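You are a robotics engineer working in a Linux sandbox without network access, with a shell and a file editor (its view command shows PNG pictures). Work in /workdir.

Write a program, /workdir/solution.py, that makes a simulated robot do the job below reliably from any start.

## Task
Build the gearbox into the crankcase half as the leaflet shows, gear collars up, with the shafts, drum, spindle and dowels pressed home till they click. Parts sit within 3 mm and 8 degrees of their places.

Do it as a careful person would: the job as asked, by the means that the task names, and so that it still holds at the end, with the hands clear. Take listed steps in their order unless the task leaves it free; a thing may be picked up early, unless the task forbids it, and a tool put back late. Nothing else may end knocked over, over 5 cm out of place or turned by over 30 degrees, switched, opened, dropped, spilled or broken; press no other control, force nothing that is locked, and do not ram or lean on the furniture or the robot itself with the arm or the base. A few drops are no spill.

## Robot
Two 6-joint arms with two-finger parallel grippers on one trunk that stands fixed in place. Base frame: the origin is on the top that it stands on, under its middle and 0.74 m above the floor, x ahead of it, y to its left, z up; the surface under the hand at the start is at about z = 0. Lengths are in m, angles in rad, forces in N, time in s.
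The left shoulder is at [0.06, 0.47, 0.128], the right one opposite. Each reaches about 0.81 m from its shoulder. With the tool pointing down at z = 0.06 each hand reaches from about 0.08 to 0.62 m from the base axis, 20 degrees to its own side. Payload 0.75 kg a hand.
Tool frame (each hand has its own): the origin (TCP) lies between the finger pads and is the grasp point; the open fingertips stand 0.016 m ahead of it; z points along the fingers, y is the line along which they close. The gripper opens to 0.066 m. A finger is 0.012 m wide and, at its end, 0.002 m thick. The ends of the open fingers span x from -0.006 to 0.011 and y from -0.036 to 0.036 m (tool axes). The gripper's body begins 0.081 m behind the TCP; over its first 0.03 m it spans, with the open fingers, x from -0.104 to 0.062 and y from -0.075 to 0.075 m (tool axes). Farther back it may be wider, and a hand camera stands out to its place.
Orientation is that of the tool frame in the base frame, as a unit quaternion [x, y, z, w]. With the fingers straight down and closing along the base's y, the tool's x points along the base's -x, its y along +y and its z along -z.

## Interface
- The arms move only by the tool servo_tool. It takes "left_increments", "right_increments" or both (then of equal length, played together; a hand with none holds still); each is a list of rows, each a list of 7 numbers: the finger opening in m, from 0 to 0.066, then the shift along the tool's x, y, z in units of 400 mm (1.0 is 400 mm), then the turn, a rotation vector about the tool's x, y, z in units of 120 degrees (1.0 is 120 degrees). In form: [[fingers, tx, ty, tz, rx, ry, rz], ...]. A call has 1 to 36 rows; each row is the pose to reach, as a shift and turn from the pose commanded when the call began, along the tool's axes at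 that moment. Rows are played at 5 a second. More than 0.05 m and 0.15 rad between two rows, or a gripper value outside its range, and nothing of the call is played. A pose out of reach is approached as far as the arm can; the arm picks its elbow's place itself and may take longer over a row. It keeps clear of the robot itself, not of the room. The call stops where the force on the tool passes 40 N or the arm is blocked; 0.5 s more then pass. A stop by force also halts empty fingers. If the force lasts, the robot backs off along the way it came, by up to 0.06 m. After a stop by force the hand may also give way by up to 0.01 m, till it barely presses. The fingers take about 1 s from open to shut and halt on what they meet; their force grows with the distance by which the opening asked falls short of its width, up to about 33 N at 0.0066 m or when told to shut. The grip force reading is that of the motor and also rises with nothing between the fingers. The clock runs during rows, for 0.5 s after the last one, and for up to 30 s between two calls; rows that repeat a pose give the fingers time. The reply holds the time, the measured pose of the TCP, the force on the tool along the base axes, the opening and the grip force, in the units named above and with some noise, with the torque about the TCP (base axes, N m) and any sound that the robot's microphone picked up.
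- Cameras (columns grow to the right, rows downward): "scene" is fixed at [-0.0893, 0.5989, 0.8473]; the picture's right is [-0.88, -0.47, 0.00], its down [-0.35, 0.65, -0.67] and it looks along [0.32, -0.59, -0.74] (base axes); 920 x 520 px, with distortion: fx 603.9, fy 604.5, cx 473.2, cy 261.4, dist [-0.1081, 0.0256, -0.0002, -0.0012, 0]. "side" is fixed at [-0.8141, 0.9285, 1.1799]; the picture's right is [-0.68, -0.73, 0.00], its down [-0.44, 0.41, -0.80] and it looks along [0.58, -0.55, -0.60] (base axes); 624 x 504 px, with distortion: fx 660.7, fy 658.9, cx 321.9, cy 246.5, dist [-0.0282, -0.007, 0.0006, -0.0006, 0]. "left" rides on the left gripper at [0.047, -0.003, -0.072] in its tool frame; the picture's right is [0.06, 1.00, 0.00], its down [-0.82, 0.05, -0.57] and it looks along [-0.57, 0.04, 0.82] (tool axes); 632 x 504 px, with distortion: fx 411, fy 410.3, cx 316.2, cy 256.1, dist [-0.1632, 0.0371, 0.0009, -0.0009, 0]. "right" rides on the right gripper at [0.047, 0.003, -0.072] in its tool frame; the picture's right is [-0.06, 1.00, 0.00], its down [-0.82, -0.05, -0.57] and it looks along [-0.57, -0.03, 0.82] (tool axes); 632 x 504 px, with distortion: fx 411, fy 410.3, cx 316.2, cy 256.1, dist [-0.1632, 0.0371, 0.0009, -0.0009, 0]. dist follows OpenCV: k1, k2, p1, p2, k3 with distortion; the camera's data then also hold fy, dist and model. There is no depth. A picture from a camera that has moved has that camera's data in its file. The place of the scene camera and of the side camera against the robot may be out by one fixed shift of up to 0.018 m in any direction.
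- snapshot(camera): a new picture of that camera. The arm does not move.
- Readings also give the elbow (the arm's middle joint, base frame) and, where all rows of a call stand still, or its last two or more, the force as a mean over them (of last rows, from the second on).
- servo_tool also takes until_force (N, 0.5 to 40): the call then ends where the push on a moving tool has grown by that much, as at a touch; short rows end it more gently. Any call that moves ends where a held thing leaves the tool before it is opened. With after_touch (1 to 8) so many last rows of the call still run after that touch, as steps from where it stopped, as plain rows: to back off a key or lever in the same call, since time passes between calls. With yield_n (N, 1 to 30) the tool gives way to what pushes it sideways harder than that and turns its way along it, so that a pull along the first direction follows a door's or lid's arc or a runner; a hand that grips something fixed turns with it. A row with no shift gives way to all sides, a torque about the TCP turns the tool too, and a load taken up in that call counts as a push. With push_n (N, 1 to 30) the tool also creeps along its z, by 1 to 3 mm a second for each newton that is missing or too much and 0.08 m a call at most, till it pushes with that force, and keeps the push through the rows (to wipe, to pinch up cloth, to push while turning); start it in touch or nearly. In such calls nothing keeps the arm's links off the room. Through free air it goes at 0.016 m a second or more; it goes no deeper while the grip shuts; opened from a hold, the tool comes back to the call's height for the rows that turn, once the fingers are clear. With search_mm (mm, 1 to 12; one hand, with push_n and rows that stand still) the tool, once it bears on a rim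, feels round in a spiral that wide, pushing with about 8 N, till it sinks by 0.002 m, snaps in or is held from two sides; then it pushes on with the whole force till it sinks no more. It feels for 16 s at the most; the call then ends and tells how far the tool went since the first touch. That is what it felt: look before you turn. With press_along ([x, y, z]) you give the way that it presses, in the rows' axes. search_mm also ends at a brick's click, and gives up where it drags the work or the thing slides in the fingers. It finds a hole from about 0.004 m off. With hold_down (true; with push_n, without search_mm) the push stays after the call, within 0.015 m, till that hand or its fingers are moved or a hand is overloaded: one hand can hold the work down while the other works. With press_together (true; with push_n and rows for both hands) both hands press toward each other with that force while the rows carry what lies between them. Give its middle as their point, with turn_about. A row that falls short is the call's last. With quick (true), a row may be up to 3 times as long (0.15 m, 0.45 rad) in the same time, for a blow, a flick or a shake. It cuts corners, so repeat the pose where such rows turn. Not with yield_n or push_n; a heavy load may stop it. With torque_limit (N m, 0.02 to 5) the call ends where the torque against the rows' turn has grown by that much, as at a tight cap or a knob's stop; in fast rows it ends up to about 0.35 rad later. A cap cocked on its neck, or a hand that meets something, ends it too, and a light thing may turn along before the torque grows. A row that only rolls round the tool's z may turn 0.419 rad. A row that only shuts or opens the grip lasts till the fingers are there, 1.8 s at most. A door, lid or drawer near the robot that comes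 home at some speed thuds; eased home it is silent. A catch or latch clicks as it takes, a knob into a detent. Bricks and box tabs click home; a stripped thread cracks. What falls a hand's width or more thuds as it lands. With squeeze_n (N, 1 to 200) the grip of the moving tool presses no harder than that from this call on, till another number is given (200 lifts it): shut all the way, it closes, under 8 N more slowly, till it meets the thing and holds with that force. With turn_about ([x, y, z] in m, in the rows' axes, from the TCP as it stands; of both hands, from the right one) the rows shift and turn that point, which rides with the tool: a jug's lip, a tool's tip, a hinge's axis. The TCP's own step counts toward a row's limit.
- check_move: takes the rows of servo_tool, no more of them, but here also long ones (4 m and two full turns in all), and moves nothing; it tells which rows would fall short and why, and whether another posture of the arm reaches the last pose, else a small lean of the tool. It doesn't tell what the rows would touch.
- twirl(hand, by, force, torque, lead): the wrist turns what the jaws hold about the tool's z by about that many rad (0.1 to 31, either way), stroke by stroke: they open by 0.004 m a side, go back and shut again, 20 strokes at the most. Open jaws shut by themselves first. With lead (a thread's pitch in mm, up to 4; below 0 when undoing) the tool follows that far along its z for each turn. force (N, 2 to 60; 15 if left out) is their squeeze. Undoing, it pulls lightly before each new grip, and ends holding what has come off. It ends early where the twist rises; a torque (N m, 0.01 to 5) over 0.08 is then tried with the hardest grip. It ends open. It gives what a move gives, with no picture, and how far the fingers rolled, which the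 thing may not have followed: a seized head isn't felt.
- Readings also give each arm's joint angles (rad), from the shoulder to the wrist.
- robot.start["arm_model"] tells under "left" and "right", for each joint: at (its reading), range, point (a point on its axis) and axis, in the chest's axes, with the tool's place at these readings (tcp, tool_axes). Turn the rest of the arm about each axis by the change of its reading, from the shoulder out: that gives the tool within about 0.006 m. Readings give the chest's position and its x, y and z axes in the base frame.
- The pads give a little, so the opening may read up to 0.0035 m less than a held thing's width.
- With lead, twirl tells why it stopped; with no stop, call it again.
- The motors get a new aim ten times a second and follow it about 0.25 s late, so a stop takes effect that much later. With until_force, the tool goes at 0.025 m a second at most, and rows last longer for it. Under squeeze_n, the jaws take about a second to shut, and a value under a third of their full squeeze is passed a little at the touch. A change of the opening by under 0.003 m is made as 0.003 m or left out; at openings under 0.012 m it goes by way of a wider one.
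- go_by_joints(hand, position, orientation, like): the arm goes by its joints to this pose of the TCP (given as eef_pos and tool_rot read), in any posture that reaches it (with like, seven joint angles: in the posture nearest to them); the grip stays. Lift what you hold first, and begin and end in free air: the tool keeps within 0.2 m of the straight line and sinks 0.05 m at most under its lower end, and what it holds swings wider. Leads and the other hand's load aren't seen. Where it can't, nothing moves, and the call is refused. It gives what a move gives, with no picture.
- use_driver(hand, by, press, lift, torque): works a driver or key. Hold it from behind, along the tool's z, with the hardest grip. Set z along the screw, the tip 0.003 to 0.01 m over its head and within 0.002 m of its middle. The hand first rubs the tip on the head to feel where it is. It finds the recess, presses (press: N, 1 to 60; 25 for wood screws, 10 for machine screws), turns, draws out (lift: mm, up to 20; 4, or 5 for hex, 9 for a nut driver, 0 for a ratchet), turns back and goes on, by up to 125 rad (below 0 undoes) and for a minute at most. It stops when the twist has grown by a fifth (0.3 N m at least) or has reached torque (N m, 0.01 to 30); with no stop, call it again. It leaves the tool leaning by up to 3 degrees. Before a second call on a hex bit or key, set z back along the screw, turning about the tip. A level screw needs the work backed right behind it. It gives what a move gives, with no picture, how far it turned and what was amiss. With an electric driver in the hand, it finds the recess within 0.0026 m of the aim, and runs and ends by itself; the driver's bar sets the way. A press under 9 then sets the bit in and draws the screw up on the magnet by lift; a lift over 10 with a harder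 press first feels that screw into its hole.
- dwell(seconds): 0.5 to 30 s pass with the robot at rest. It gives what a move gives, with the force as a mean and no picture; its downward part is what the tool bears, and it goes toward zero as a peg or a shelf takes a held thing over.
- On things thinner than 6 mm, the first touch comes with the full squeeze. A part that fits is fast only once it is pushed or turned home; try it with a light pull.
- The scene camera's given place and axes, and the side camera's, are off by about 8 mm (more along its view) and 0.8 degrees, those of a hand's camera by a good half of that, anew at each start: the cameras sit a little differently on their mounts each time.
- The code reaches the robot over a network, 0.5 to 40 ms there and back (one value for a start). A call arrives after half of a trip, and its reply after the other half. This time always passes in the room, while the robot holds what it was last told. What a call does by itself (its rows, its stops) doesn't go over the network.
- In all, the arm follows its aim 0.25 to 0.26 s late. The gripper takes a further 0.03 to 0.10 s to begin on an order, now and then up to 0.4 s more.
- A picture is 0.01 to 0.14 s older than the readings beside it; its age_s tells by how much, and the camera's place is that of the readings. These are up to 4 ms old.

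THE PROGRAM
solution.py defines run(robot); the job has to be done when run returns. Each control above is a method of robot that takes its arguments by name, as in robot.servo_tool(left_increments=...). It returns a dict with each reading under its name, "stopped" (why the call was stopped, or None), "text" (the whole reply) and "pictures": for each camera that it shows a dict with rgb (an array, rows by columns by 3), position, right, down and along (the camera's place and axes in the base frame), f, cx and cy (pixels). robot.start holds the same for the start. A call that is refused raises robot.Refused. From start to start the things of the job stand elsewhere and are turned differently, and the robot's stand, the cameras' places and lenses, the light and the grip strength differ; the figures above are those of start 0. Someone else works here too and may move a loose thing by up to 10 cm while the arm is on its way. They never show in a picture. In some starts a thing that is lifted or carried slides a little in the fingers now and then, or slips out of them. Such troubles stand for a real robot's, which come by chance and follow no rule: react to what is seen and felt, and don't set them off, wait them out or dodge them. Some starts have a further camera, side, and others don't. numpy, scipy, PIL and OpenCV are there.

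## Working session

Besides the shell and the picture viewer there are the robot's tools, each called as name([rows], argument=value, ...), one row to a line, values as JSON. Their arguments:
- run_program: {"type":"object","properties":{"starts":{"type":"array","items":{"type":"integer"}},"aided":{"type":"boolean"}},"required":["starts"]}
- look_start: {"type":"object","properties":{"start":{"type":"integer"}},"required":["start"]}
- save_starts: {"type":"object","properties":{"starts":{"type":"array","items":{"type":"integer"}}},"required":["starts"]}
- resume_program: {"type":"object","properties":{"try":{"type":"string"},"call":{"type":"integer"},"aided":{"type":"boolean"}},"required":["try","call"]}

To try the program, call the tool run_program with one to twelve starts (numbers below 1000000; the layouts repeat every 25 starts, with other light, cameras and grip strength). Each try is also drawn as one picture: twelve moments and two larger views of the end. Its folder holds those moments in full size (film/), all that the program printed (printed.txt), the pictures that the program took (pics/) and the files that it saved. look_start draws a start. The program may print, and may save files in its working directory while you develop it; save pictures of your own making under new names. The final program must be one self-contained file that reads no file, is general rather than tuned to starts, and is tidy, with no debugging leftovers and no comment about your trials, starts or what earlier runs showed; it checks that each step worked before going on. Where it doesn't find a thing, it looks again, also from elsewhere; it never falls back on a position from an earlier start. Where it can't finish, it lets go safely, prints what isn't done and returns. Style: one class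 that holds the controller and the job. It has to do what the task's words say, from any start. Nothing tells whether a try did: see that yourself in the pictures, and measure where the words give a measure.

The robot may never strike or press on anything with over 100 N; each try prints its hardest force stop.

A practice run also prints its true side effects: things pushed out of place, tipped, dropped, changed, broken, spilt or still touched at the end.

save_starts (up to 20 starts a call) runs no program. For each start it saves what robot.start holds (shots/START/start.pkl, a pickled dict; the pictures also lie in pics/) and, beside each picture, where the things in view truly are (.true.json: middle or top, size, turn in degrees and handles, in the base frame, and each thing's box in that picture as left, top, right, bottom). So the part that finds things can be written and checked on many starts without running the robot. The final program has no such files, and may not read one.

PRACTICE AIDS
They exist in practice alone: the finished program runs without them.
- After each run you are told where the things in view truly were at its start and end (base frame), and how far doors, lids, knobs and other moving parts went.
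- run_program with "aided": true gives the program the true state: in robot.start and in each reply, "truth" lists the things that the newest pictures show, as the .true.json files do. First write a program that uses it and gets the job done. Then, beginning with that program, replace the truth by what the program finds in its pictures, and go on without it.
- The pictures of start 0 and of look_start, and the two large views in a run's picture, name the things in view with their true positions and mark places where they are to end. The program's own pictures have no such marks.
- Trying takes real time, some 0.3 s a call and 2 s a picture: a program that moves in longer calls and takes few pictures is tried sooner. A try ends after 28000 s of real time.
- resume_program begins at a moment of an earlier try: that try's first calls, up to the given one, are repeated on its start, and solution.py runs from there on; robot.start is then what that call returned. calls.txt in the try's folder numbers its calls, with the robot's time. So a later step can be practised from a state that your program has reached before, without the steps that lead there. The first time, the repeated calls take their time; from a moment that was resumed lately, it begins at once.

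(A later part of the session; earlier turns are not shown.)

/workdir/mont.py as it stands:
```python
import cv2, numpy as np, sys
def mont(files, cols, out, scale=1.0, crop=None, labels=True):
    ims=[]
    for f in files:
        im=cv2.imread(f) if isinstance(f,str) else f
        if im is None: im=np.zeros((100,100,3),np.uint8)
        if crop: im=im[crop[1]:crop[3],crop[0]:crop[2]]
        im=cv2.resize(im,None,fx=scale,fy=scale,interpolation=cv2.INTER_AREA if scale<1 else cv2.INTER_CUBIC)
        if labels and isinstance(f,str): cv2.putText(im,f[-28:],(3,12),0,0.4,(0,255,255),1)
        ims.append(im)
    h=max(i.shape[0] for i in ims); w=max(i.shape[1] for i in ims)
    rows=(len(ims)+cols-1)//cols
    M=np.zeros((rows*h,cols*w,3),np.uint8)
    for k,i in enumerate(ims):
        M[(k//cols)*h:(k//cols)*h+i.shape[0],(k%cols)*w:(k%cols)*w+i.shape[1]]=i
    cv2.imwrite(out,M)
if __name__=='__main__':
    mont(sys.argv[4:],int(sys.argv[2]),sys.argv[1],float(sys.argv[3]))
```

View /workdir/tmp/m1.png

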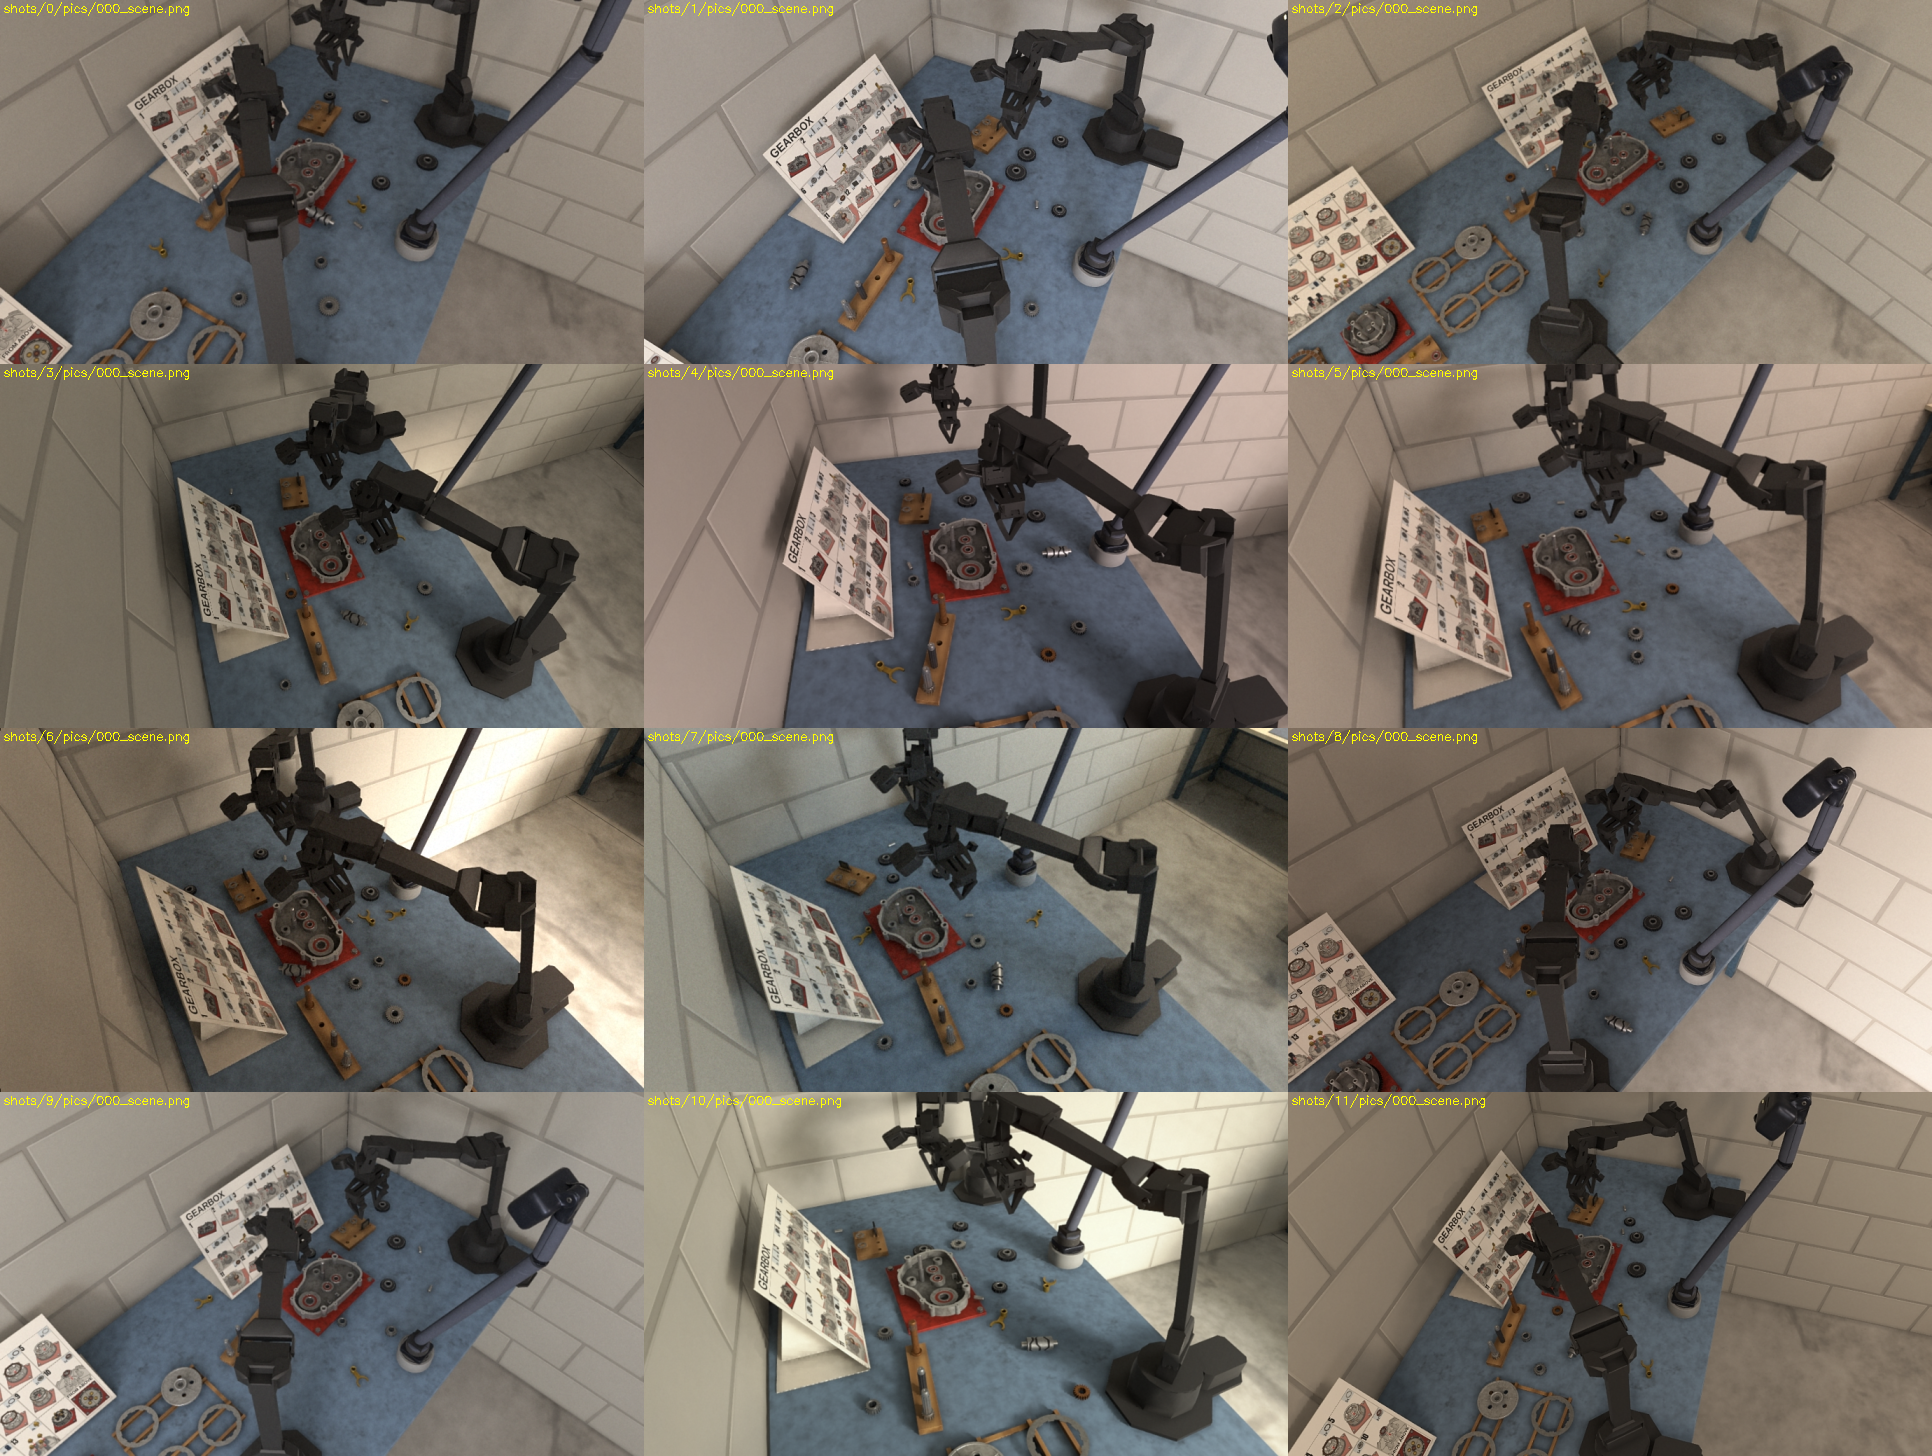

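```bash
cd /workdir; python3 - <<'EOF'
import json,pickle
T=[json.load(open(f'/workdir/shots/{s}/pics/000_scene.true.json'))['things'] for s in range(30)]
import collections
D=collections.defaultdict(list)
for s,t in enumerate(T[:26]):
    for o in t: D[o['name']].append((s,o['centre'],o['yaw'],o['tilt']))
for k,v in D.items():
    print(k)
    print('  '+' '.join(f"{s}:{int(c[0]*1000)},{int(c[1]*1000)},{int(c[2]*1000)}/{int(y)}"+(f"t{t}" if t else '') for s,c,y,t in v))
EOF
python3 mont.py tmp/m1.png 4 0.75 shots/{1,2,3,4,5,6}/pics/000_{left,right}.png
```

```text
largest countershaft gear
  0:65,-274,8/-161 1:289,-195,8/-159 2:177,-93,8/113 3:168,-218,8/89 4:332,-308,8/134 5:437,-386,8/146 6:219,-204,8/96 7:228,-274,8/-101 8:201,-53,8/-20 9:288,-306,8/-44 10:364,-177,8/79 11:172,-93,8/-121 12:319,-406,8/95 13:185,-235,8/178 14:173,-137,8/23 15:149,-251,8/114 16:155,-277,8/69 17:192,-151,8/62 18:514,-55,8/8 19:478,-385,8/-115 20:156,-114,8/-149 21:244,-329,8/-107 22:95,-117,8/-146 23:599,-301,8/-49 24:256,-227,8/123 25:65,-274,8/-161
large countershaft gear
  0:313,-366,8/164 1:288,-274,8/-180 2:220,-190,8/-56 3:612,-259,8/-4 4:142,-192,8/57 5:60,-117,8/46 6:105,-31,8/88 7:328,-310,8/-46 8:152,-152,8/-160 9:427,-411,8/-96 10:149,-71,8/-116 11:466,-156,8/-60 12:229,-281,8/120 13:576,-459,8/39 14:206,-254,8/-52 15:407,-406,8/36 16:102,-107,8/-174 17:303,-343,8/-33 18:323,-191,8/-9 19:206,-296,8/-31 20:318,-349,8/-127 21:140,-162,8/28 22:647,-280,8/64 23:384,-286,8/-179 24:86,-291,8/156 25:313,-366,8/164
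small countershaft gear
  0:149,-137,8/111 1:216,-373,8/-179 2:213,-340,8/-80 3:199,-353,8/31 4:223,-292,8/37 5:215,-243,8/92 6:315,-359,8/63 7:211,-154,8/-91 8:178,-352,8/-29 9:202,-145,8/-171 10:220,-266,8/157 11:208,-230,8/78 12:159,-176,8/-156 13:306,-288,8/8 14:253,-430,8/46 15:295,-431,8/-76 16:206,-365,8/38 17:77,-299,8/132 18:99,-153,8/165 19:255,-436,8/147 20:237,-441,8/114 21:351,-323,8/15 22:253,-381,8/-118 23:226,-140,8/119 24:552,-314,8/-93 25:149,-137,8/111
smallest countershaft gear
  0:452,-411,7/64 1:132,-124,7/-30 2:512,-389,7/168 3:359,-424,7/67 4:519,-453,7/-6 5:282,-221,7/0 6:568,-325,7/1 7:349,-214,7/118 8:227,71,7/-176 9:473,-79,7/40 10:227,53,7/-28 11:251,-297,7/-171 12:182,-45,7/29 13:238,-162,7/-180 14:473,-129,7/-60 15:323,-221,7/4 16:336,-188,7/61 17:412,-430,7/156 18:324,-296,7/170 19:509,-73,7/165 20:585,-304,7/36 21:207,-43,7/-8 22:188,-29,7/-158 23:137,-132,7/47 24:365,-376,7/-20 25:452,-411,7/64
small mainshaft gear
  0:173,156,8/-2 1:188,139,8/-82 2:273,-112,8/51 3:602,341,8/-12 4:522,3,8/-145 5:334,314,8/92 6:219,176,8/-155 7:349,237,8/74 8:170,254,8/75 9:222,51,8/73 10:598,296,8/10 11:418,237,8/8 12:188,32,8/-39 13:174,38,8/168 14:187,-57,8/46 15:525,105,8/28 16:238,118,8/-123 17:271,283,8/156 18:241,-63,8/58 19:156,84,8/60 20:488,-62,8/8 21:281,-49,8/-1 22:96,47,8/45 23:280,188,8/88 24:250,208,8/-116 25:173,156,8/-2
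medium mainshaft gear
  0:284,321,8/-166 1:94,166,8/177 2:276,243,8/-151 3:251,0,8/156 4:170,215,8/105 5:312,259,8/22 6:305,198,8/-120 7:595,254,8/15 8:344,261,8/92 9:97,-21,8/-45 10:535,109,8/-11 11:340,324,8/66 12:379,168,8/-9 13:382,216,8/48 14:344,229,8/-173 15:168,13,8/-69 16:322,335,8/-12 17:353,305,8/-92 18:328,332,8/-123 19:532,121,8/-145 20:199,164,8/98 21:426,194,8/165 22:227,241,8/-9 23:175,236,8/161 24:82,302,8/-10 25:284,321,8/-166
large mainshaft gear
  0:105,243,7/-82 1:527,-25,7/-93 2:229,85,7/102 3:145,223,7/-76 4:240,17,7/-37 5:102,56,7/-81 6:270,315,7/-94 7:262,139,7/-82 8:266,157,7/-134 9:291,310,7/94 10:261,-171,7/-56 11:132,191,7/-149 12:165,235,7/-78 13:315,120,7/-160 14:352,150,7/-140 15:240,305,7/129 16:526,123,7/-6 17:552,256,7/-84 18:201,183,7/-106 19:580,300,7/6 20:312,149,7/85 21:575,350,7/-134 22:104,230,7/-166 23:307,350,7/59 24:168,49,7/83 25:105,243,7/-82
kick pinion
  0:291,155,5/-154 1:225,257,5/15 2:587,268,5/-76 3:514,103,5/34 4:259,267,5/-24 5:172,171,5/-123 6:194,253,5/144 7:319,343,5/-36 8:485,222,5/-160 9:476,85,5/120 10:207,411,5/139 11:363,125,5/-150 12:541,151,5/8 13:406,106,5/107 14:163,194,5/-3 15:688,263,5/-22 16:224,9,5/146 17:136,-15,5/101 18:370,174,5/81 19:106,136,5/-75 20:142,300,5/-11 21:413,254,5/146 22:460,118,5/2 23:193,305,5/134 24:214,305,5/-70 25:291,155,5/-154
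shift fork
  0:528,308,8/-20 0:170,-42,8/-30 1:190,58,8/11 1:369,254,8/111 2:118,295,8/-55 2:521,5,8/-123 3:234,300,8/-140 3:137,23,8/93 4:300,142,8/-1 4:592,240,8/145 5:281,186,8/-29 5:213,-54,8/-44 6:163,43,8/-90 6:84,71,8/-20 7:75,166,8/20 7:516,-56,8/15 8:297,353,8/-121 8:114,76,8/168 9:587,272,8/63 9:82,150,8/168 10:273,163,8/45 10:106,88,8/-132 11:52,240,8/-69 11:172,80,8/119 12:454,14,8/81 12:533,266,8/21 13:286,239,8/172 13:165,162,8/104 14:197,21,8/-140 14:57,159,8/62 15:404,263,8/-26 15:618,299,8/-107 16:411,243,8/173 16:63,309,8/151 17:150,327,8/59 17:119,210,8/97 18:86,245,8/81 18:189,10,8/88 19:210,242,8/-173 19:355,219,8/-34 20:248,246,8/76 20:178,14,8/-116 21:108,100,8/-5 21:182,57,8/101 22:570,276,8/-41 22:184,118,8/-169 23:224,-56,8/76 23:561,366,8/2 24:459,142,8/79 24:174,170,8/86 25:528,308,8/-20 25:170,-42,8/-30
thrust washer
  0:446,-265,25/-87 0:449,-321,25/-87 1:456,-271,25/-98 1:448,-327,25/-98 2:408,-262,25/-101 2:398,-317,25/-101 3:423,-240,25/-101 3:413,-295,25/-101 4:523,-273,25/-100 4:513,-328,25/-100 5:580,-238,25/-86 5:584,-294,25/-86 6:448,-202,25/-90 6:448,-258,25/-90 7:470,-249,25/-59 7:498,-297,25/-59 8:474,-267,25/-72 8:491,-321,25/-72 9:450,-216,25/-92 9:448,-272,25/-92 10:528,-245,25/-93 10:526,-301,25/-93 11:445,-287,25/-93 11:441,-343,25/-93 12:445,-344,25/-88 12:447,-400,25/-88 13:502,-304,25/-96 13:496,-360,25/-96 14:472,-276,25/-103 14:459,-331,25/-103 15:513,-246,25/-112 15:492,-298,25/-112 16:433,-287,25/-104 16:419,-341,25/-104 17:471,-246,25/-88 17:473,-302,25/-88 18:480,-218,25/-95 18:475,-274,25/-95 19:410,-210,25/-97 19:403,-266,25/-97 20:476,-260,25/-94 20:472,-316,25/-94 21:495,-220,25/-102 21:483,-274,25/-102 22:442,-263,25/-99 22:433,-318,25/-99 23:502,-212,25/-84 23:507,-268,25/-84 24:453,-221,25/-88 24:455,-277,25/-88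 25:446,-265,25/-87 25:449,-321,25/-87
oil strainer
  0:403,-331,33/-87 1:401,-328,33/-98 2:351,-317,33/-101 3:366,-294,33/-101 4:466,-328,33/-100 5:539,-305,33/-86 6:402,-266,33/-90 7:463,-328,33/-59 8:450,-343,33/-72 9:401,-278,33/-92 10:479,-306,33/-93 11:395,-348,33/-93 12:402,-410,33/-88 13:450,-363,33/-96 14:412,-328,33/-103 15:446,-288,33/-112 16:373,-338,33/-104 17:427,-311,33/-88 18:429,-278,33/-95 19:357,-269,33/-97 20:425,-320,33/-94 21:437,-273,33/-102 22:387,-319,33/-99 23:462,-280,33/-84 24:409,-287,33/-88 25:403,-331,33/-87
mainshaft
  0:476,184,51/-88 1:448,371,51/-89 2:464,343,51/-97 3:497,346,51/-91 4:513,301,51/-108 5:494,335,51/-81 6:430,356,51/-89 7:468,335,51/-100 8:411,348,51/-87 9:384,338,51/-79 10:506,359,51/-97 11:472,324,51/-87 12:435,245,51/-90 13:489,273,51/-85 14:466,320,51/-102 15:477,345,51/-84 16:508,360,51/-97 17:485,351,51/-98 18:457,368,51/-85 19:480,347,51/-81 20:427,299,51/-90 21:485,345,51/-90 22:404,339,51/-95 23:467,358,51/-111 24:386,367,51/-92 25:476,184,51/-88
countershaft
  0:478,134,51/-88 1:448,321,51/-89 2:458,293,51/-97 3:497,296,51/-91 4:498,253,51/-108 5:501,286,51/-81 6:431,306,51/-89 7:460,286,51/-100 8:413,298,51/-87 9:394,289,51/-79 10:499,310,51/-97 11:475,274,51/-87 12:435,195,51/-90 13:493,223,51/-85 14:456,271,51/-102 15:482,295,51/-84 16:502,311,51/-97 17:478,301,51/-98 18:462,318,51/-85 19:488,297,51/-81 20:427,249,51/-90 21:485,295,51/-90 22:400,289,51/-95 23:449,312,51/-111 24:384,317,51/-92 25:478,134,51/-88
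shift drum
  0:235,48,21/-179t104 1:624,348,15/101t90 2:151,88,15/-58t90 3:377,238,15/-48t90 4:141,-21,15/175t90 5:428,192,15/123t90 6:421,95,23/141t90 7:285,260,15/55t90 8:58,280,15/12t90 9:514,0,15/178t90 10:229,272,15/-18t90 11:264,231,15/81t90 12:288,120,15/-103t90 13:506,-58,19/-42t81 14:245,299,15/-146t90 15:317,217,15/-133t90 16:239,216,15/166t90 17:300,212,15/17t90 18:680,284,15/-161t90 19:378,327,15/9t90 20:485,115,15/-140t90 21:314,284,15/-28t90 22:423,-78,23/-49t90 23:541,180,15/-46t90 24:72,175,15/-153t90 25:235,48,21/-179t104
```

View /workdir/tmp/m1.png

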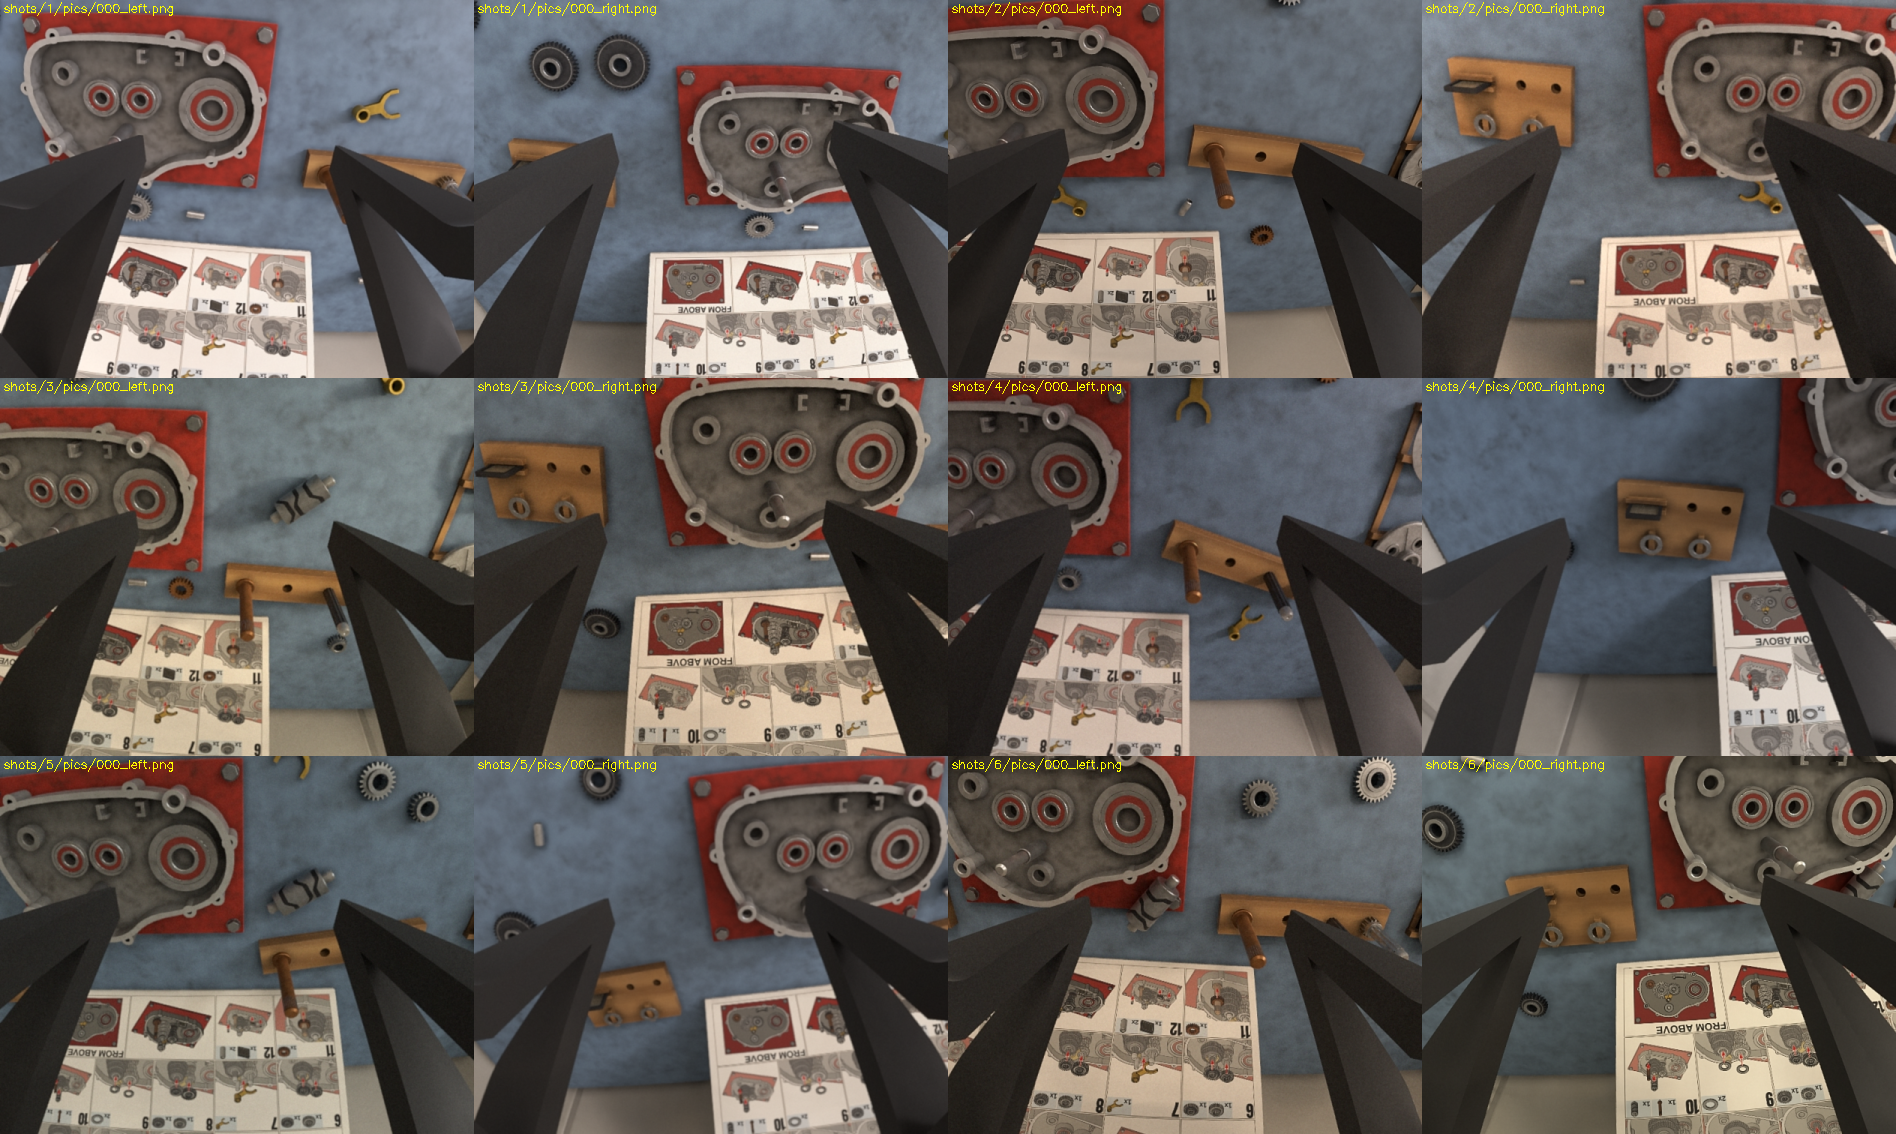

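look_start(start=3)

```text
t: 0.0
left_eef_pos: [0.3166, 0.158, 0.2569]
left_tool_rot: [0.002, 1.0, 0.009, -0.006]
left_wrist_force: [-0.6, 0.1, 0.2]
left_moment: [-0.03, -0.02, -0.03]
left_width: 0.0661
left_gripper_force: 0.2
left_joint angles: [0.883, 0.178, 0.0, 1.246, 0.0, 1.738, 0.878]
left_elbow: [0.1311, 0.3842, 0.4127]
right_eef_pos: [0.3466, -0.0636, 0.2554]
right_tool_rot: [-0.004, 1.0, -0.008, -0.006]
right_wrist_force: [0.4, 0.0, 0.7]
right_moment: [-0.02, 0.03, 0.01]
right_width: 0.0661
right_gripper_force: 0.0
right_joint angles: [0.956, 0.646, 0.0, 0.501, 0.002, 2.016, 0.948]
right_elbow: [0.1917, -0.2841, 0.332]
chest position: [0.0, 0.0001, 0.1279]
chest axes: [[1.0, 0.0, 0.0], [0.0, 1.0, 0.0], [0.0, 0.0, 1.0]]
pictures: runs/003_start3/pics/000_scene.png, runs/003_start3/pics/000_right.png, runs/003_start3/pics/000_left.png, runs/003_start3/pics/000_side.png
```

```bash
cd /workdir; cat > solution.py <<'EOF'
import numpy as np, pickle, time, os, sys
from scipy.spatial.transform import Rotation as Rot

def run(robot):
    s = robot.start
    print(os.getcwd(), sys.version, os.cpu_count())
    print([a for a in dir(robot) if not a.startswith('_')])
    print(s.keys())
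    if 'truth' in s: print(s['truth'])
    r = robot.servo_tool(left_increments=[[0.066,0,0,0.02,0,0,0],[0.066,0,0,0.04,0,0,0]])
    print(r['text']); print(r.keys(), r['pictures'].keys())
    r = robot.dwell(seconds=1)
    print(r['text']); print(r.keys(), r['pictures'].keys())
    r = robot.snapshot(camera='left')
    print(r['text']); print(r.keys(), r['pictures'].keys())
    r = robot.check_move(left_increments=[[0.066,0,0,0.02,0,0,0],[0.066,-2,0,0.04,0,0,0]])
    print(r['text']); print(r.keys())
    r = robot.go_by_joints(hand='left', position=[0.45,0.05,0.25], orientation=[0,1,0,0])
    print(r['text']); print(r.keys(), r['pictures'].keys())
    r = robot.snapshot(camera='left')
EOF
```

```text
(no output)
```

run_program(starts=[3], aided=true)

```text
start 3: the program crashed; ended at 3 s after 5 calls; force stops 0; side effects: none; picture: runs/004_start3/film.png
truly, at the start (base frame, m): largest countershaft gear middle [0.168, -0.218, 0.008], turned 89.0 degrees; large countershaft gear middle [0.612, -0.259, 0.008], turned -4.0 degrees; small countershaft gear middle [0.199, -0.353, 0.008], turned 31.0 degrees; smallest countershaft gear middle [0.359, -0.424, 0.007], turned 67.0 degrees; small mainshaft gear middle [0.602, 0.341, 0.008], turned -12.0 degrees; medium mainshaft gear middle [0.251, 0.0, 0.008], turned 156.0 degrees; large mainshaft gear middle [0.145, 0.223, 0.007], turned -76.0 degrees; kick pinion middle [0.514, 0.103, 0.005], turned 34.0 degrees; shift fork middle [0.234, 0.3, 0.008], turned -140.0 degrees; shift fork middle [0.137, 0.023, 0.008], turned 93.0 degrees; thrust washer middle [0.423, -0.24, 0.025], turned -101.0 degrees; thrust washer middle [0.413, -0.295, 0.025], turned -101.0 degrees; oil strainer middle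 [0.366, -0.294, 0.033], turned -101.0 degrees; mainshaft middle [0.497, 0.346, 0.051], turned -91.0 degrees; countershaft middle [0.497, 0.296, 0.051], turned -91.0 degrees; shift drum middle [0.377, 0.238, 0.015], turned -48.0 degrees
truly, at the end (base frame, m): largest countershaft gear middle [0.168, -0.218, 0.008], turned 89.0 degrees; large countershaft gear middle [0.612, -0.259, 0.008], turned -4.0 degrees; small countershaft gear middle [0.199, -0.353, 0.008], turned 31.0 degrees; smallest countershaft gear middle [0.359, -0.424, 0.007], turned 67.0 degrees; small mainshaft gear middle [0.602, 0.341, 0.008], turned -12.0 degrees; medium mainshaft gear middle [0.251, 0.0, 0.008], turned 156.0 degrees; large mainshaft gear middle [0.145, 0.223, 0.007], turned -76.0 degrees; kick pinion middle [0.514, 0.103, 0.005], turned 34.0 degrees; shift fork middle [0.234, 0.3, 0.008], turned -140.0 degrees; shift fork middle [0.137, 0.023, 0.008], turned 93.0 degrees; thrust washer middle [0.423, -0.24, 0.025], turned -101.0 degrees; thrust washer middle [0.413, -0.295, 0.025], turned -101.0 degrees; oil strainer middle [0.366, -0.294, 0.033], turned -101.0 degrees; mainshaft middle [0.497, 0.346, 0.051], turned -91.0 degrees; countershaft middle [0.497, 0.296, 0.051], turned -91.0 degrees; shift drum middle [0.377, 0.238, 0.015], turned -48.0 degrees
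', 'left_moment', 'left_width', 'left_gripper_force', 'left_joint angles', 'left_elbow', 'right_eef_pos', 'right_tool_rot', 'right_wrist_force', 'right_moment', 'right_width', 'right_gripper_force', 'right_joint angles', 'right_elbow', "left joints allow a turn about the tool's z of", 'chest position', 'chest axes', 'truth', 'pictures']) dict_keys([])
t: 2.5
left_eef_pos: [0.3172, 0.1577, 0.239]
left_tool_rot: [0.002, 1.0, 0.011, -0.009]
left_wrist_force: [4.4, -4.8, 2.9]
left_mean force: [4.65, -5.88, 3.06]
left_moment: [0.02, 0.1, -0.01]
left_width: 0.0661
left_gripper_force: 0.0
left_joint angles: [0.883, 0.176, 0.0, 1.307, 0.0, 1.686, 0.878]
left_elbow: [0.1311, 0.3842, 0.4127]
right_eef_pos: [0.3467, -0.0635, 0.2554]
right_tool_rot: [-0.004, 1.0, -0.008, -0.006]
right_wrist_force: [-1.4, -1.7, 0.0]
right_mean force: [-0.63, -0.82, -0.01]
right_moment: [-0.06, 0.11, 0.04]
right_width: 0.0661
right_gripper_force: 0.2
right_joint angles: [0.956, 0.646, 0.0, 0.501, 0.0, 2.016, 0.948]
right_elbow: [0.1917, -0.2841, 0.332]
chest position: [0.0, 0.0001, 0.1279]
chest axes: [[1.0, 0.0, 0.0], [0.0, 1.0, 0.0], [0.0, 0.0, 1.0]]
dict_keys(['stopped', 'text', 't', 'left_eef_pos', 'left_tool_rot', 'left_wrist_force', 'left_mean force', 'left_moment', 'left_width', 'left_gripper_force', 'left_joint angles', 'left_elbow', 'right_eef_pos', 'right_tool_rot', 'right_wrist_force', 'right_mean force', 'right_moment', 'right_width', 'right_gripper_force', 'right_joint angles', 'right_elbow', 'chest position', 'chest axes', 'truth', 'pictures']) dict_keys([])
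taken
dict_keys(['stopped', 'text', 'taken', 'truth', 'pictures']) dict_keys(['left'])
left hand would fall short: row 2 (row 2: the arm is stretched; short by 0.641 m and 0.0 rad; no clear posture reaches the last pose from here)
dict_keys(['stopped', 'text', 'left hand would fall short', 'truth', 'pictures'])
Traceback (most recent call last):
  File "solution.py", line 18, in run
    r = robot.go_by_joints(hand='left', position=[0.45,0.05,0.25], orientation=[0,1,0,0])
Refused: it found no way there; nothing moved
```

```bash
cd /workdir; ls -R runs/004_start3; cat runs/004_start3/printed.txt | cut -c1-1500 | head -60; cat runs/004_start3/calls.txt
```

```text
runs/004_start3:
calls.txt
film
film.png
pics
printed.txt
solution.py

runs/004_start3/film:
00_0s.png
01_0s.png
02_0s.png
03_0s.png
04_0s.png
05_0s.png
06_3s.png
07_3s.png
08_3s.png
09_3s.png
10_3s.png
11_3s.png

runs/004_start3/pics:
000_left.json
000_left.png
000_right.json
000_right.png
000_scene.json
000_scene.png
000_side.json
000_side.png
003_left.json
003_left.png
/workdir/runs/004_start3 3.13.15 (main, Aug  5 2026, 12:25:43) [GCC 15.3.0] 2
['Refused', 'start']
dict_keys(['stopped', 'text', 't', 'left_eef_pos', 'left_tool_rot', 'left_wrist_force', 'left_moment', 'left_width', 'left_gripper_force', 'left_joint angles', 'left_elbow', 'right_eef_pos', 'right_tool_rot', 'right_wrist_force', 'right_moment', 'right_width', 'right_gripper_force', 'right_joint angles', 'right_elbow', 'chest position', 'chest axes', 'truth', 'pictures', 'arm_model'])
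[{'name': 'largest countershaft gear', 'centre': [0.168, -0.218, 0.008], 'size': [0.058, 0.058, 0.016], 'yaw': 89.0, 'tilt': 0, 'foot_top_z': [0.0, 0.016]}, {'name': 'large countershaft gear', 'centre': [0.612, -0.259, 0.008], 'size': [0.052, 0.052, 0.016], 'yaw': -4.0, 'tilt': 0, 'foot_top_z': [0.0, 0.016]}, {'name': 'small countershaft gear', 'centre': [0.199, -0.353, 0.008], 'size': [0.046, 0.046, 0.016], 'yaw': 31.0, 'tilt': 0, 'foot_top_z': [0.0, 0.016]}, {'name': 'smallest countershaft gear', 'centre': [0.359, -0.424, 0.007], 'size': [0.037, 0.037, 0.013], 'yaw': 67.0, 'tilt': 0, 'foot_top_z': [0.0, 0.013]}, {'name': 'small mainshaft gear', 'centre': [0.602, 0.341, 0.008], 'size': [0.026, 0.026, 0.016], 'yaw': -12.0, 'tilt': 0, 'foot_top_z': [0.0, 0.016]}, {'name': 'medium mainshaft gear', 'centre': [0.251, 0.0, 0.008], 'size': [0.032, 0.032, 0.016], 'yaw': 156.0, 'tilt': 0, 'foot_top_z': [0.0, 0.016]}, {'name': 'large mainshaft gear', 'centre': [0.145, 0.223, 0.007], 'size': [0.042, 0.042, 0.013], 'yaw': -76.0, 'tilt': 0, 'foot_top_z': [0.0, 0.013]}, {'name': 'kick pinion', 'centre': [0.514, 0.103, 0.005], 'size': [0.029, 0.029, 0.01], 'yaw': 34.0, 'tilt': 0, 'foot_top_z': [0.0, 0.01]}, {'name': 'shift fork', 'centre': [0.234, 0.3, 0.008], 'size': [0.055, 0.034, 0.016], 'yaw': -140.0, 'tilt': 0, 'foot_top_z': [0.0, 0.016]}, {'name': 'shift fork', 'centre': [0.137, 0.023, 0.008], 'size': [0.055, 0.034, 0.016], 'yaw': 93.0, 'tilt': 0, 'foot_top_z': [0.0, 0.016]}, {'name'
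t: 1.0
left_eef_pos: [0.3172, 0.1576, 0.2394]
left_tool_rot: [0.002, 1.0, 0.011, -0.009]
left_wrist_force: [5.4, -5.6, 3.0]
left_moment: [-0.01, 0.07, 0.0]
left_width: 0.0661
left_gripper_force: 0.1
left_joint angles: [0.883, 0.178, 0.0, 1.306, 0.0, 1.688, 0.878]
left_elbow: [0.1311, 0.3842, 0.4127]
right_eef_pos: [0.3467, -0.0635, 0.2554]
right_tool_rot: [-0.004, 1.0, -0.008, -0.006]
right_wrist_force: [-0.2, -0.5, -0.1]
right_moment: [-0.04, 0.08, -0.01]
right_width: 0.0661
right_gripper_force: 0.1
right_joint angles: [0.956, 0.646, 0.0, 0.501, 0.002, 2.016, 0.948]
right_elbow: [0.1917, -0.2841, 0.332]
left joints allow a turn about the tool's z of: [3.84, -2.094]
chest position: [0.0, 0.0001, 0.1279]
chest axes: [[1.0, 0.0, 0.0], [0.0, 1.0, 0.0], [0.0, 0.0, 1.0]]
dict_keys(['stopped', 'text', 't', 'left_eef_pos', 'left_tool_rot', 'left_wrist_force', 'left_moment', 'left_width', 'left_gripper_force', 'left_joint angles', 'left_elbow', 'right_eef_pos', 'right_tool_rot', 'right_wrist_force', 'right_moment', 'right_width', 'right_gripper_force', 'right_joint angles', 'right_elbow', "left joints allow a turn about the tool's z of", 'chest position', 'chest axes', 'truth', 'pictures']) dict_keys([])
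t: 2.5
left_eef_pos: [0.3172, 0.1577, 0.239]
left_tool_rot: [0.002, 1.0, 0.011, -0.009]
left_wrist_force: [4.4, -4.8, 2.9]
left_mean force: [4.65, -5.88, 3.06]
left_moment: [0.02, 0.1, -0.01]
left_width: 0.0661
left_gripper_force: 0.0
left_joint angles: [0.883, 0.176, 0.0, 1.307, 0.0, 1.686, 0.878]
left_elbow: [0.1311, 0.3842, 0.4127]
right_eef_pos: [0.3467, -0.0635, 0.2554]
right_tool_rot: [-0.004, 1.0, -0.008, -0.006]
right_wrist_force: [-1.4, -1.7, 0.0]
right_mean force: [-0.63, -0.82, -0.01]
right_moment: [-0.06, 0.11, 0.04]
right_width: 0.0661
right_gripper_force: 0.2
right_joint angles: [0.956, 0.646, 0.0, 0.501, 0.0, 2.016, 0.948]
right_elbow: [0.1917, -0.2841, 0.332]
chest position: [0.0, 0.0001, 0.1279]
chest axes: [[1.0, 0.0, 0.0], [0.0, 1.0, 0.0], [0.0, 0.0, 1.0]]
dict_keys(['stopped', 'text', 't', 'left_eef_pos', 'left_tool_rot', 'left_wrist_force', 'left_mean force', 'left_moment', 'left_width', 'left_gripper_force', 'left_joint angles', 'left_elbow', 'right_eef_pos', 'right_tool_rot', 'right_wrist_force', 'right_mean force', 'right_moment', 'right_width', 'right_gripper_force', 'right_joint angles', 'right_elbow', 'chest position', 'chest axes', 'truth', 'pictures']) dict_keys([])
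taken
dict_keys(['stopped', 'text', 'taken', 'truth', 'pictures']) dict_keys(['left'])
left hand would fall short: row 2 (row 2: the arm is stretched; short by 0.641 m and 0.0 rad; no clear posture reaches the last pose from here)
dict_keys(['stopped', 'text', 'left hand would fall short', 'truth', 'pictures'])
Traceback (most recent call last):
  File "solution.py", line 18, in run
    r = robot.go_by_joints(hand='left', position=[0.45,0.05,0.25], orientation=[0,1,0,0])
1 1.0 s servo_tool
2 2.5 s dwell
3 2.5 s snapshot
4 2.5 s check_move
```

View /workdir/runs/004_start3/film.png

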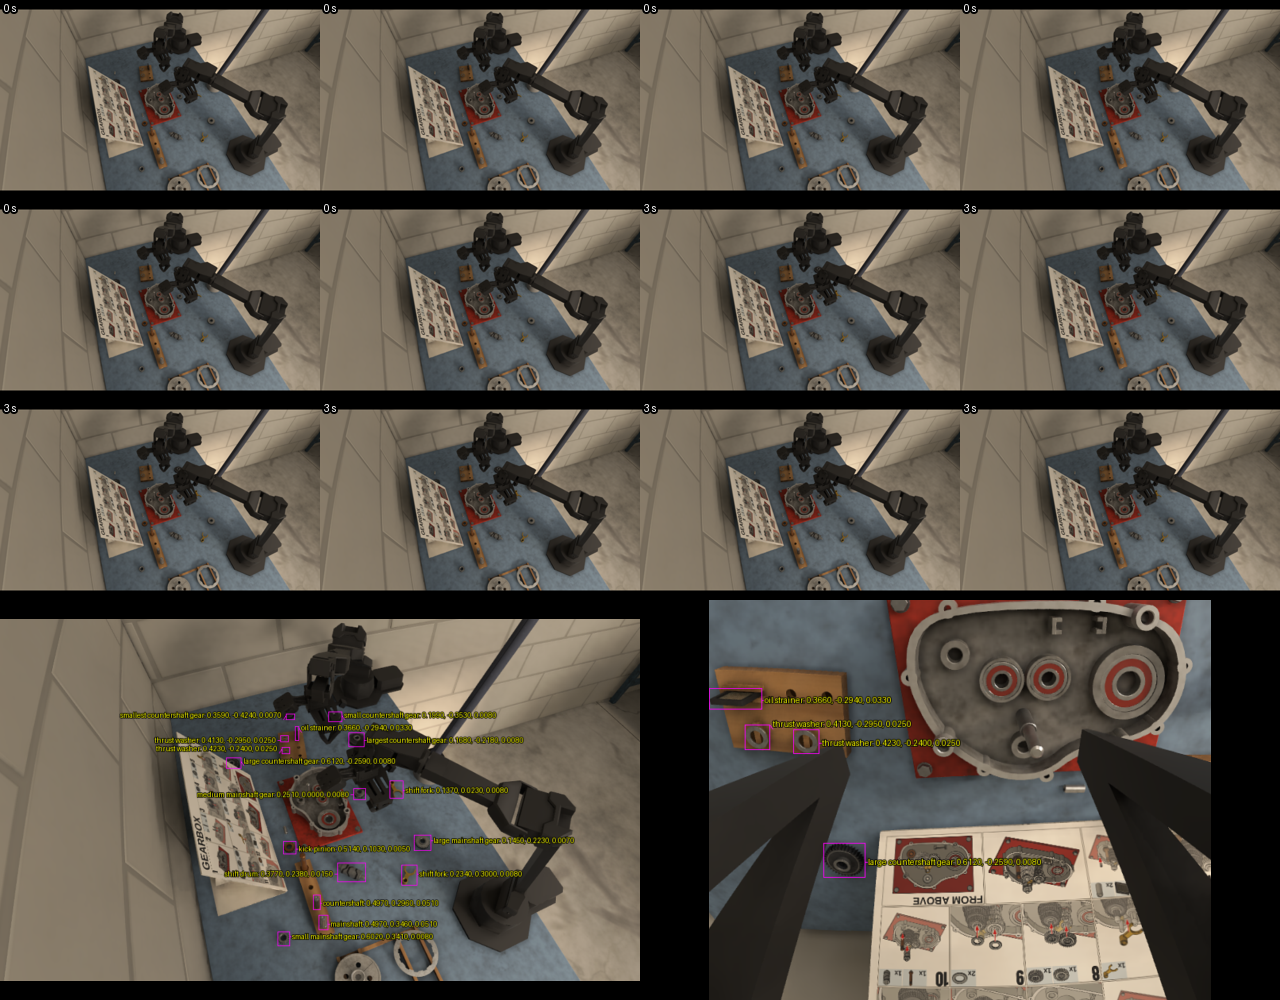

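```bash
cd /workdir; cat > dev.py <<'EOF'
import numpy as np, pickle, time, os, sys, cv2
from scipy.spatial.transform import Rotation as Rot, Slerp
np.set_printoptions(precision=4, suppress=True, linewidth=160)
DOWN = np.diag([-1.,1,-1])
def rz(a): return Rot.from_euler('z',a).as_matrix()
def ry(a): return Rot.from_euler('y',a).as_matrix()
def rx(a): return Rot.from_euler('x',a).as_matrix()
def rv(v): return Rot.from_rotvec(v).as_matrix()
def logr(R): return Rot.from_matrix(R).as_rotvec()
D=np.deg2rad
class Dev:
    def __init__(s, robot):
        s.robot=robot; s.r=dict(robot.start); s.grip={h:min(.066,s.r[h+'_width']) for h in ('left','right')}
        s.log=[]; s.n=0
    def pose(s,h): return np.array(s.r[h+'_eef_pos']), Rot.from_quat(s.r[h+'_tool_rot']).as_matrix()
    def upd(s,r):
        s.r.update(r); s.n+=1
        if r.get('stopped'): print('STOPPED',r['stopped'])
        return r
    def rows(s,h,dp,dr,g=None,step=.03,astep=.12,hold=1,**kw):
        """dp, dr in tool axes"""
        if g is not None: s.grip[h]=g
        n=int(max(1,np.ceil(np.linalg.norm(dp)/step),np.ceil(np.linalg.norm(dr)/astep)))
        if n+hold>36:
            n=36-hold
        rows=[[s.grip[h],*(np.array(dp)*k/n/.4),*(np.array(dr)*k/n/D(120))] for k in list(range(1,n+1))+[n]*hold]
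        rows=[[float(x) for x in r] for r in rows]
        return s.upd(s.robot.servo_tool(**{h+'_increments':rows},**kw))
    def move(s,h,p,R=None,g=None,**kw):
        p0,R0=s.pose(h)
        if R is None: R=R0
        return s.rows(h,R0.T@(np.array(p)-p0),logr(R0.T@R),g,**kw)
    def rel(s,h,d,g=None,**kw):
        p0,R0=s.pose(h)
        return s.rows(h,R0.T@np.array(d),np.zeros(3),g,**kw)
    def snap(s,c,tag=''):
        r=s.robot.snapshot(camera=c); s.n+=1
        pic=r['pictures'][c]
        s.log.append(dict(n=s.n,cam=c,tag=tag,pic=pic,truth=r.get('truth'),r={k:v for k,v in s.r.items() if k not in('pictures','text','truth')}))
        return pic
    def show(s,h,tag=''):
        p,R=s.pose(h)
        print(s.n,tag,h,'p',p*1000,'rot',np.rad2deg(logr(R@DOWN.T)).round(1),'F',s.r[h+'_wrist_force'],'w',s.r[h+'_width'],s.r[h+'_gripper_force'],'q',s.r[h+'_joint angles'])
    def save(s): pickle.dump(s.log,open('log.pkl','wb'))
EOF
cat > solution.py <<'EOF'
import sys; sys.path.insert(0,'/workdir')
from dev import *
def run(robot):
    d=Dev(robot)
    d.move('right',[0.3,-0.4,0.25],DOWN); d.show('right')
    R=ry(D(-15))@DOWN
    for z,x in ((0.27,0.57),(0.19,0.53),(0.12,0.49)):
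        for y in (0.14,0.05,-0.04):
            d.move('left',[x,y,z],R); d.show('left'); d.snap('left')
        d.move('left',[x-0.02,0.14,z],R)
    d.move('left',[0.35,0.35,0.25],DOWN)
    for z,x in ((0.27,0.57),(0.19,0.53),(0.12,0.49)):
        for y in (-0.12,):
            d.move('right',[x,y,z],R); d.show('right'); d.snap('right')
    d.save()
EOF
```

```text
(no output)
```

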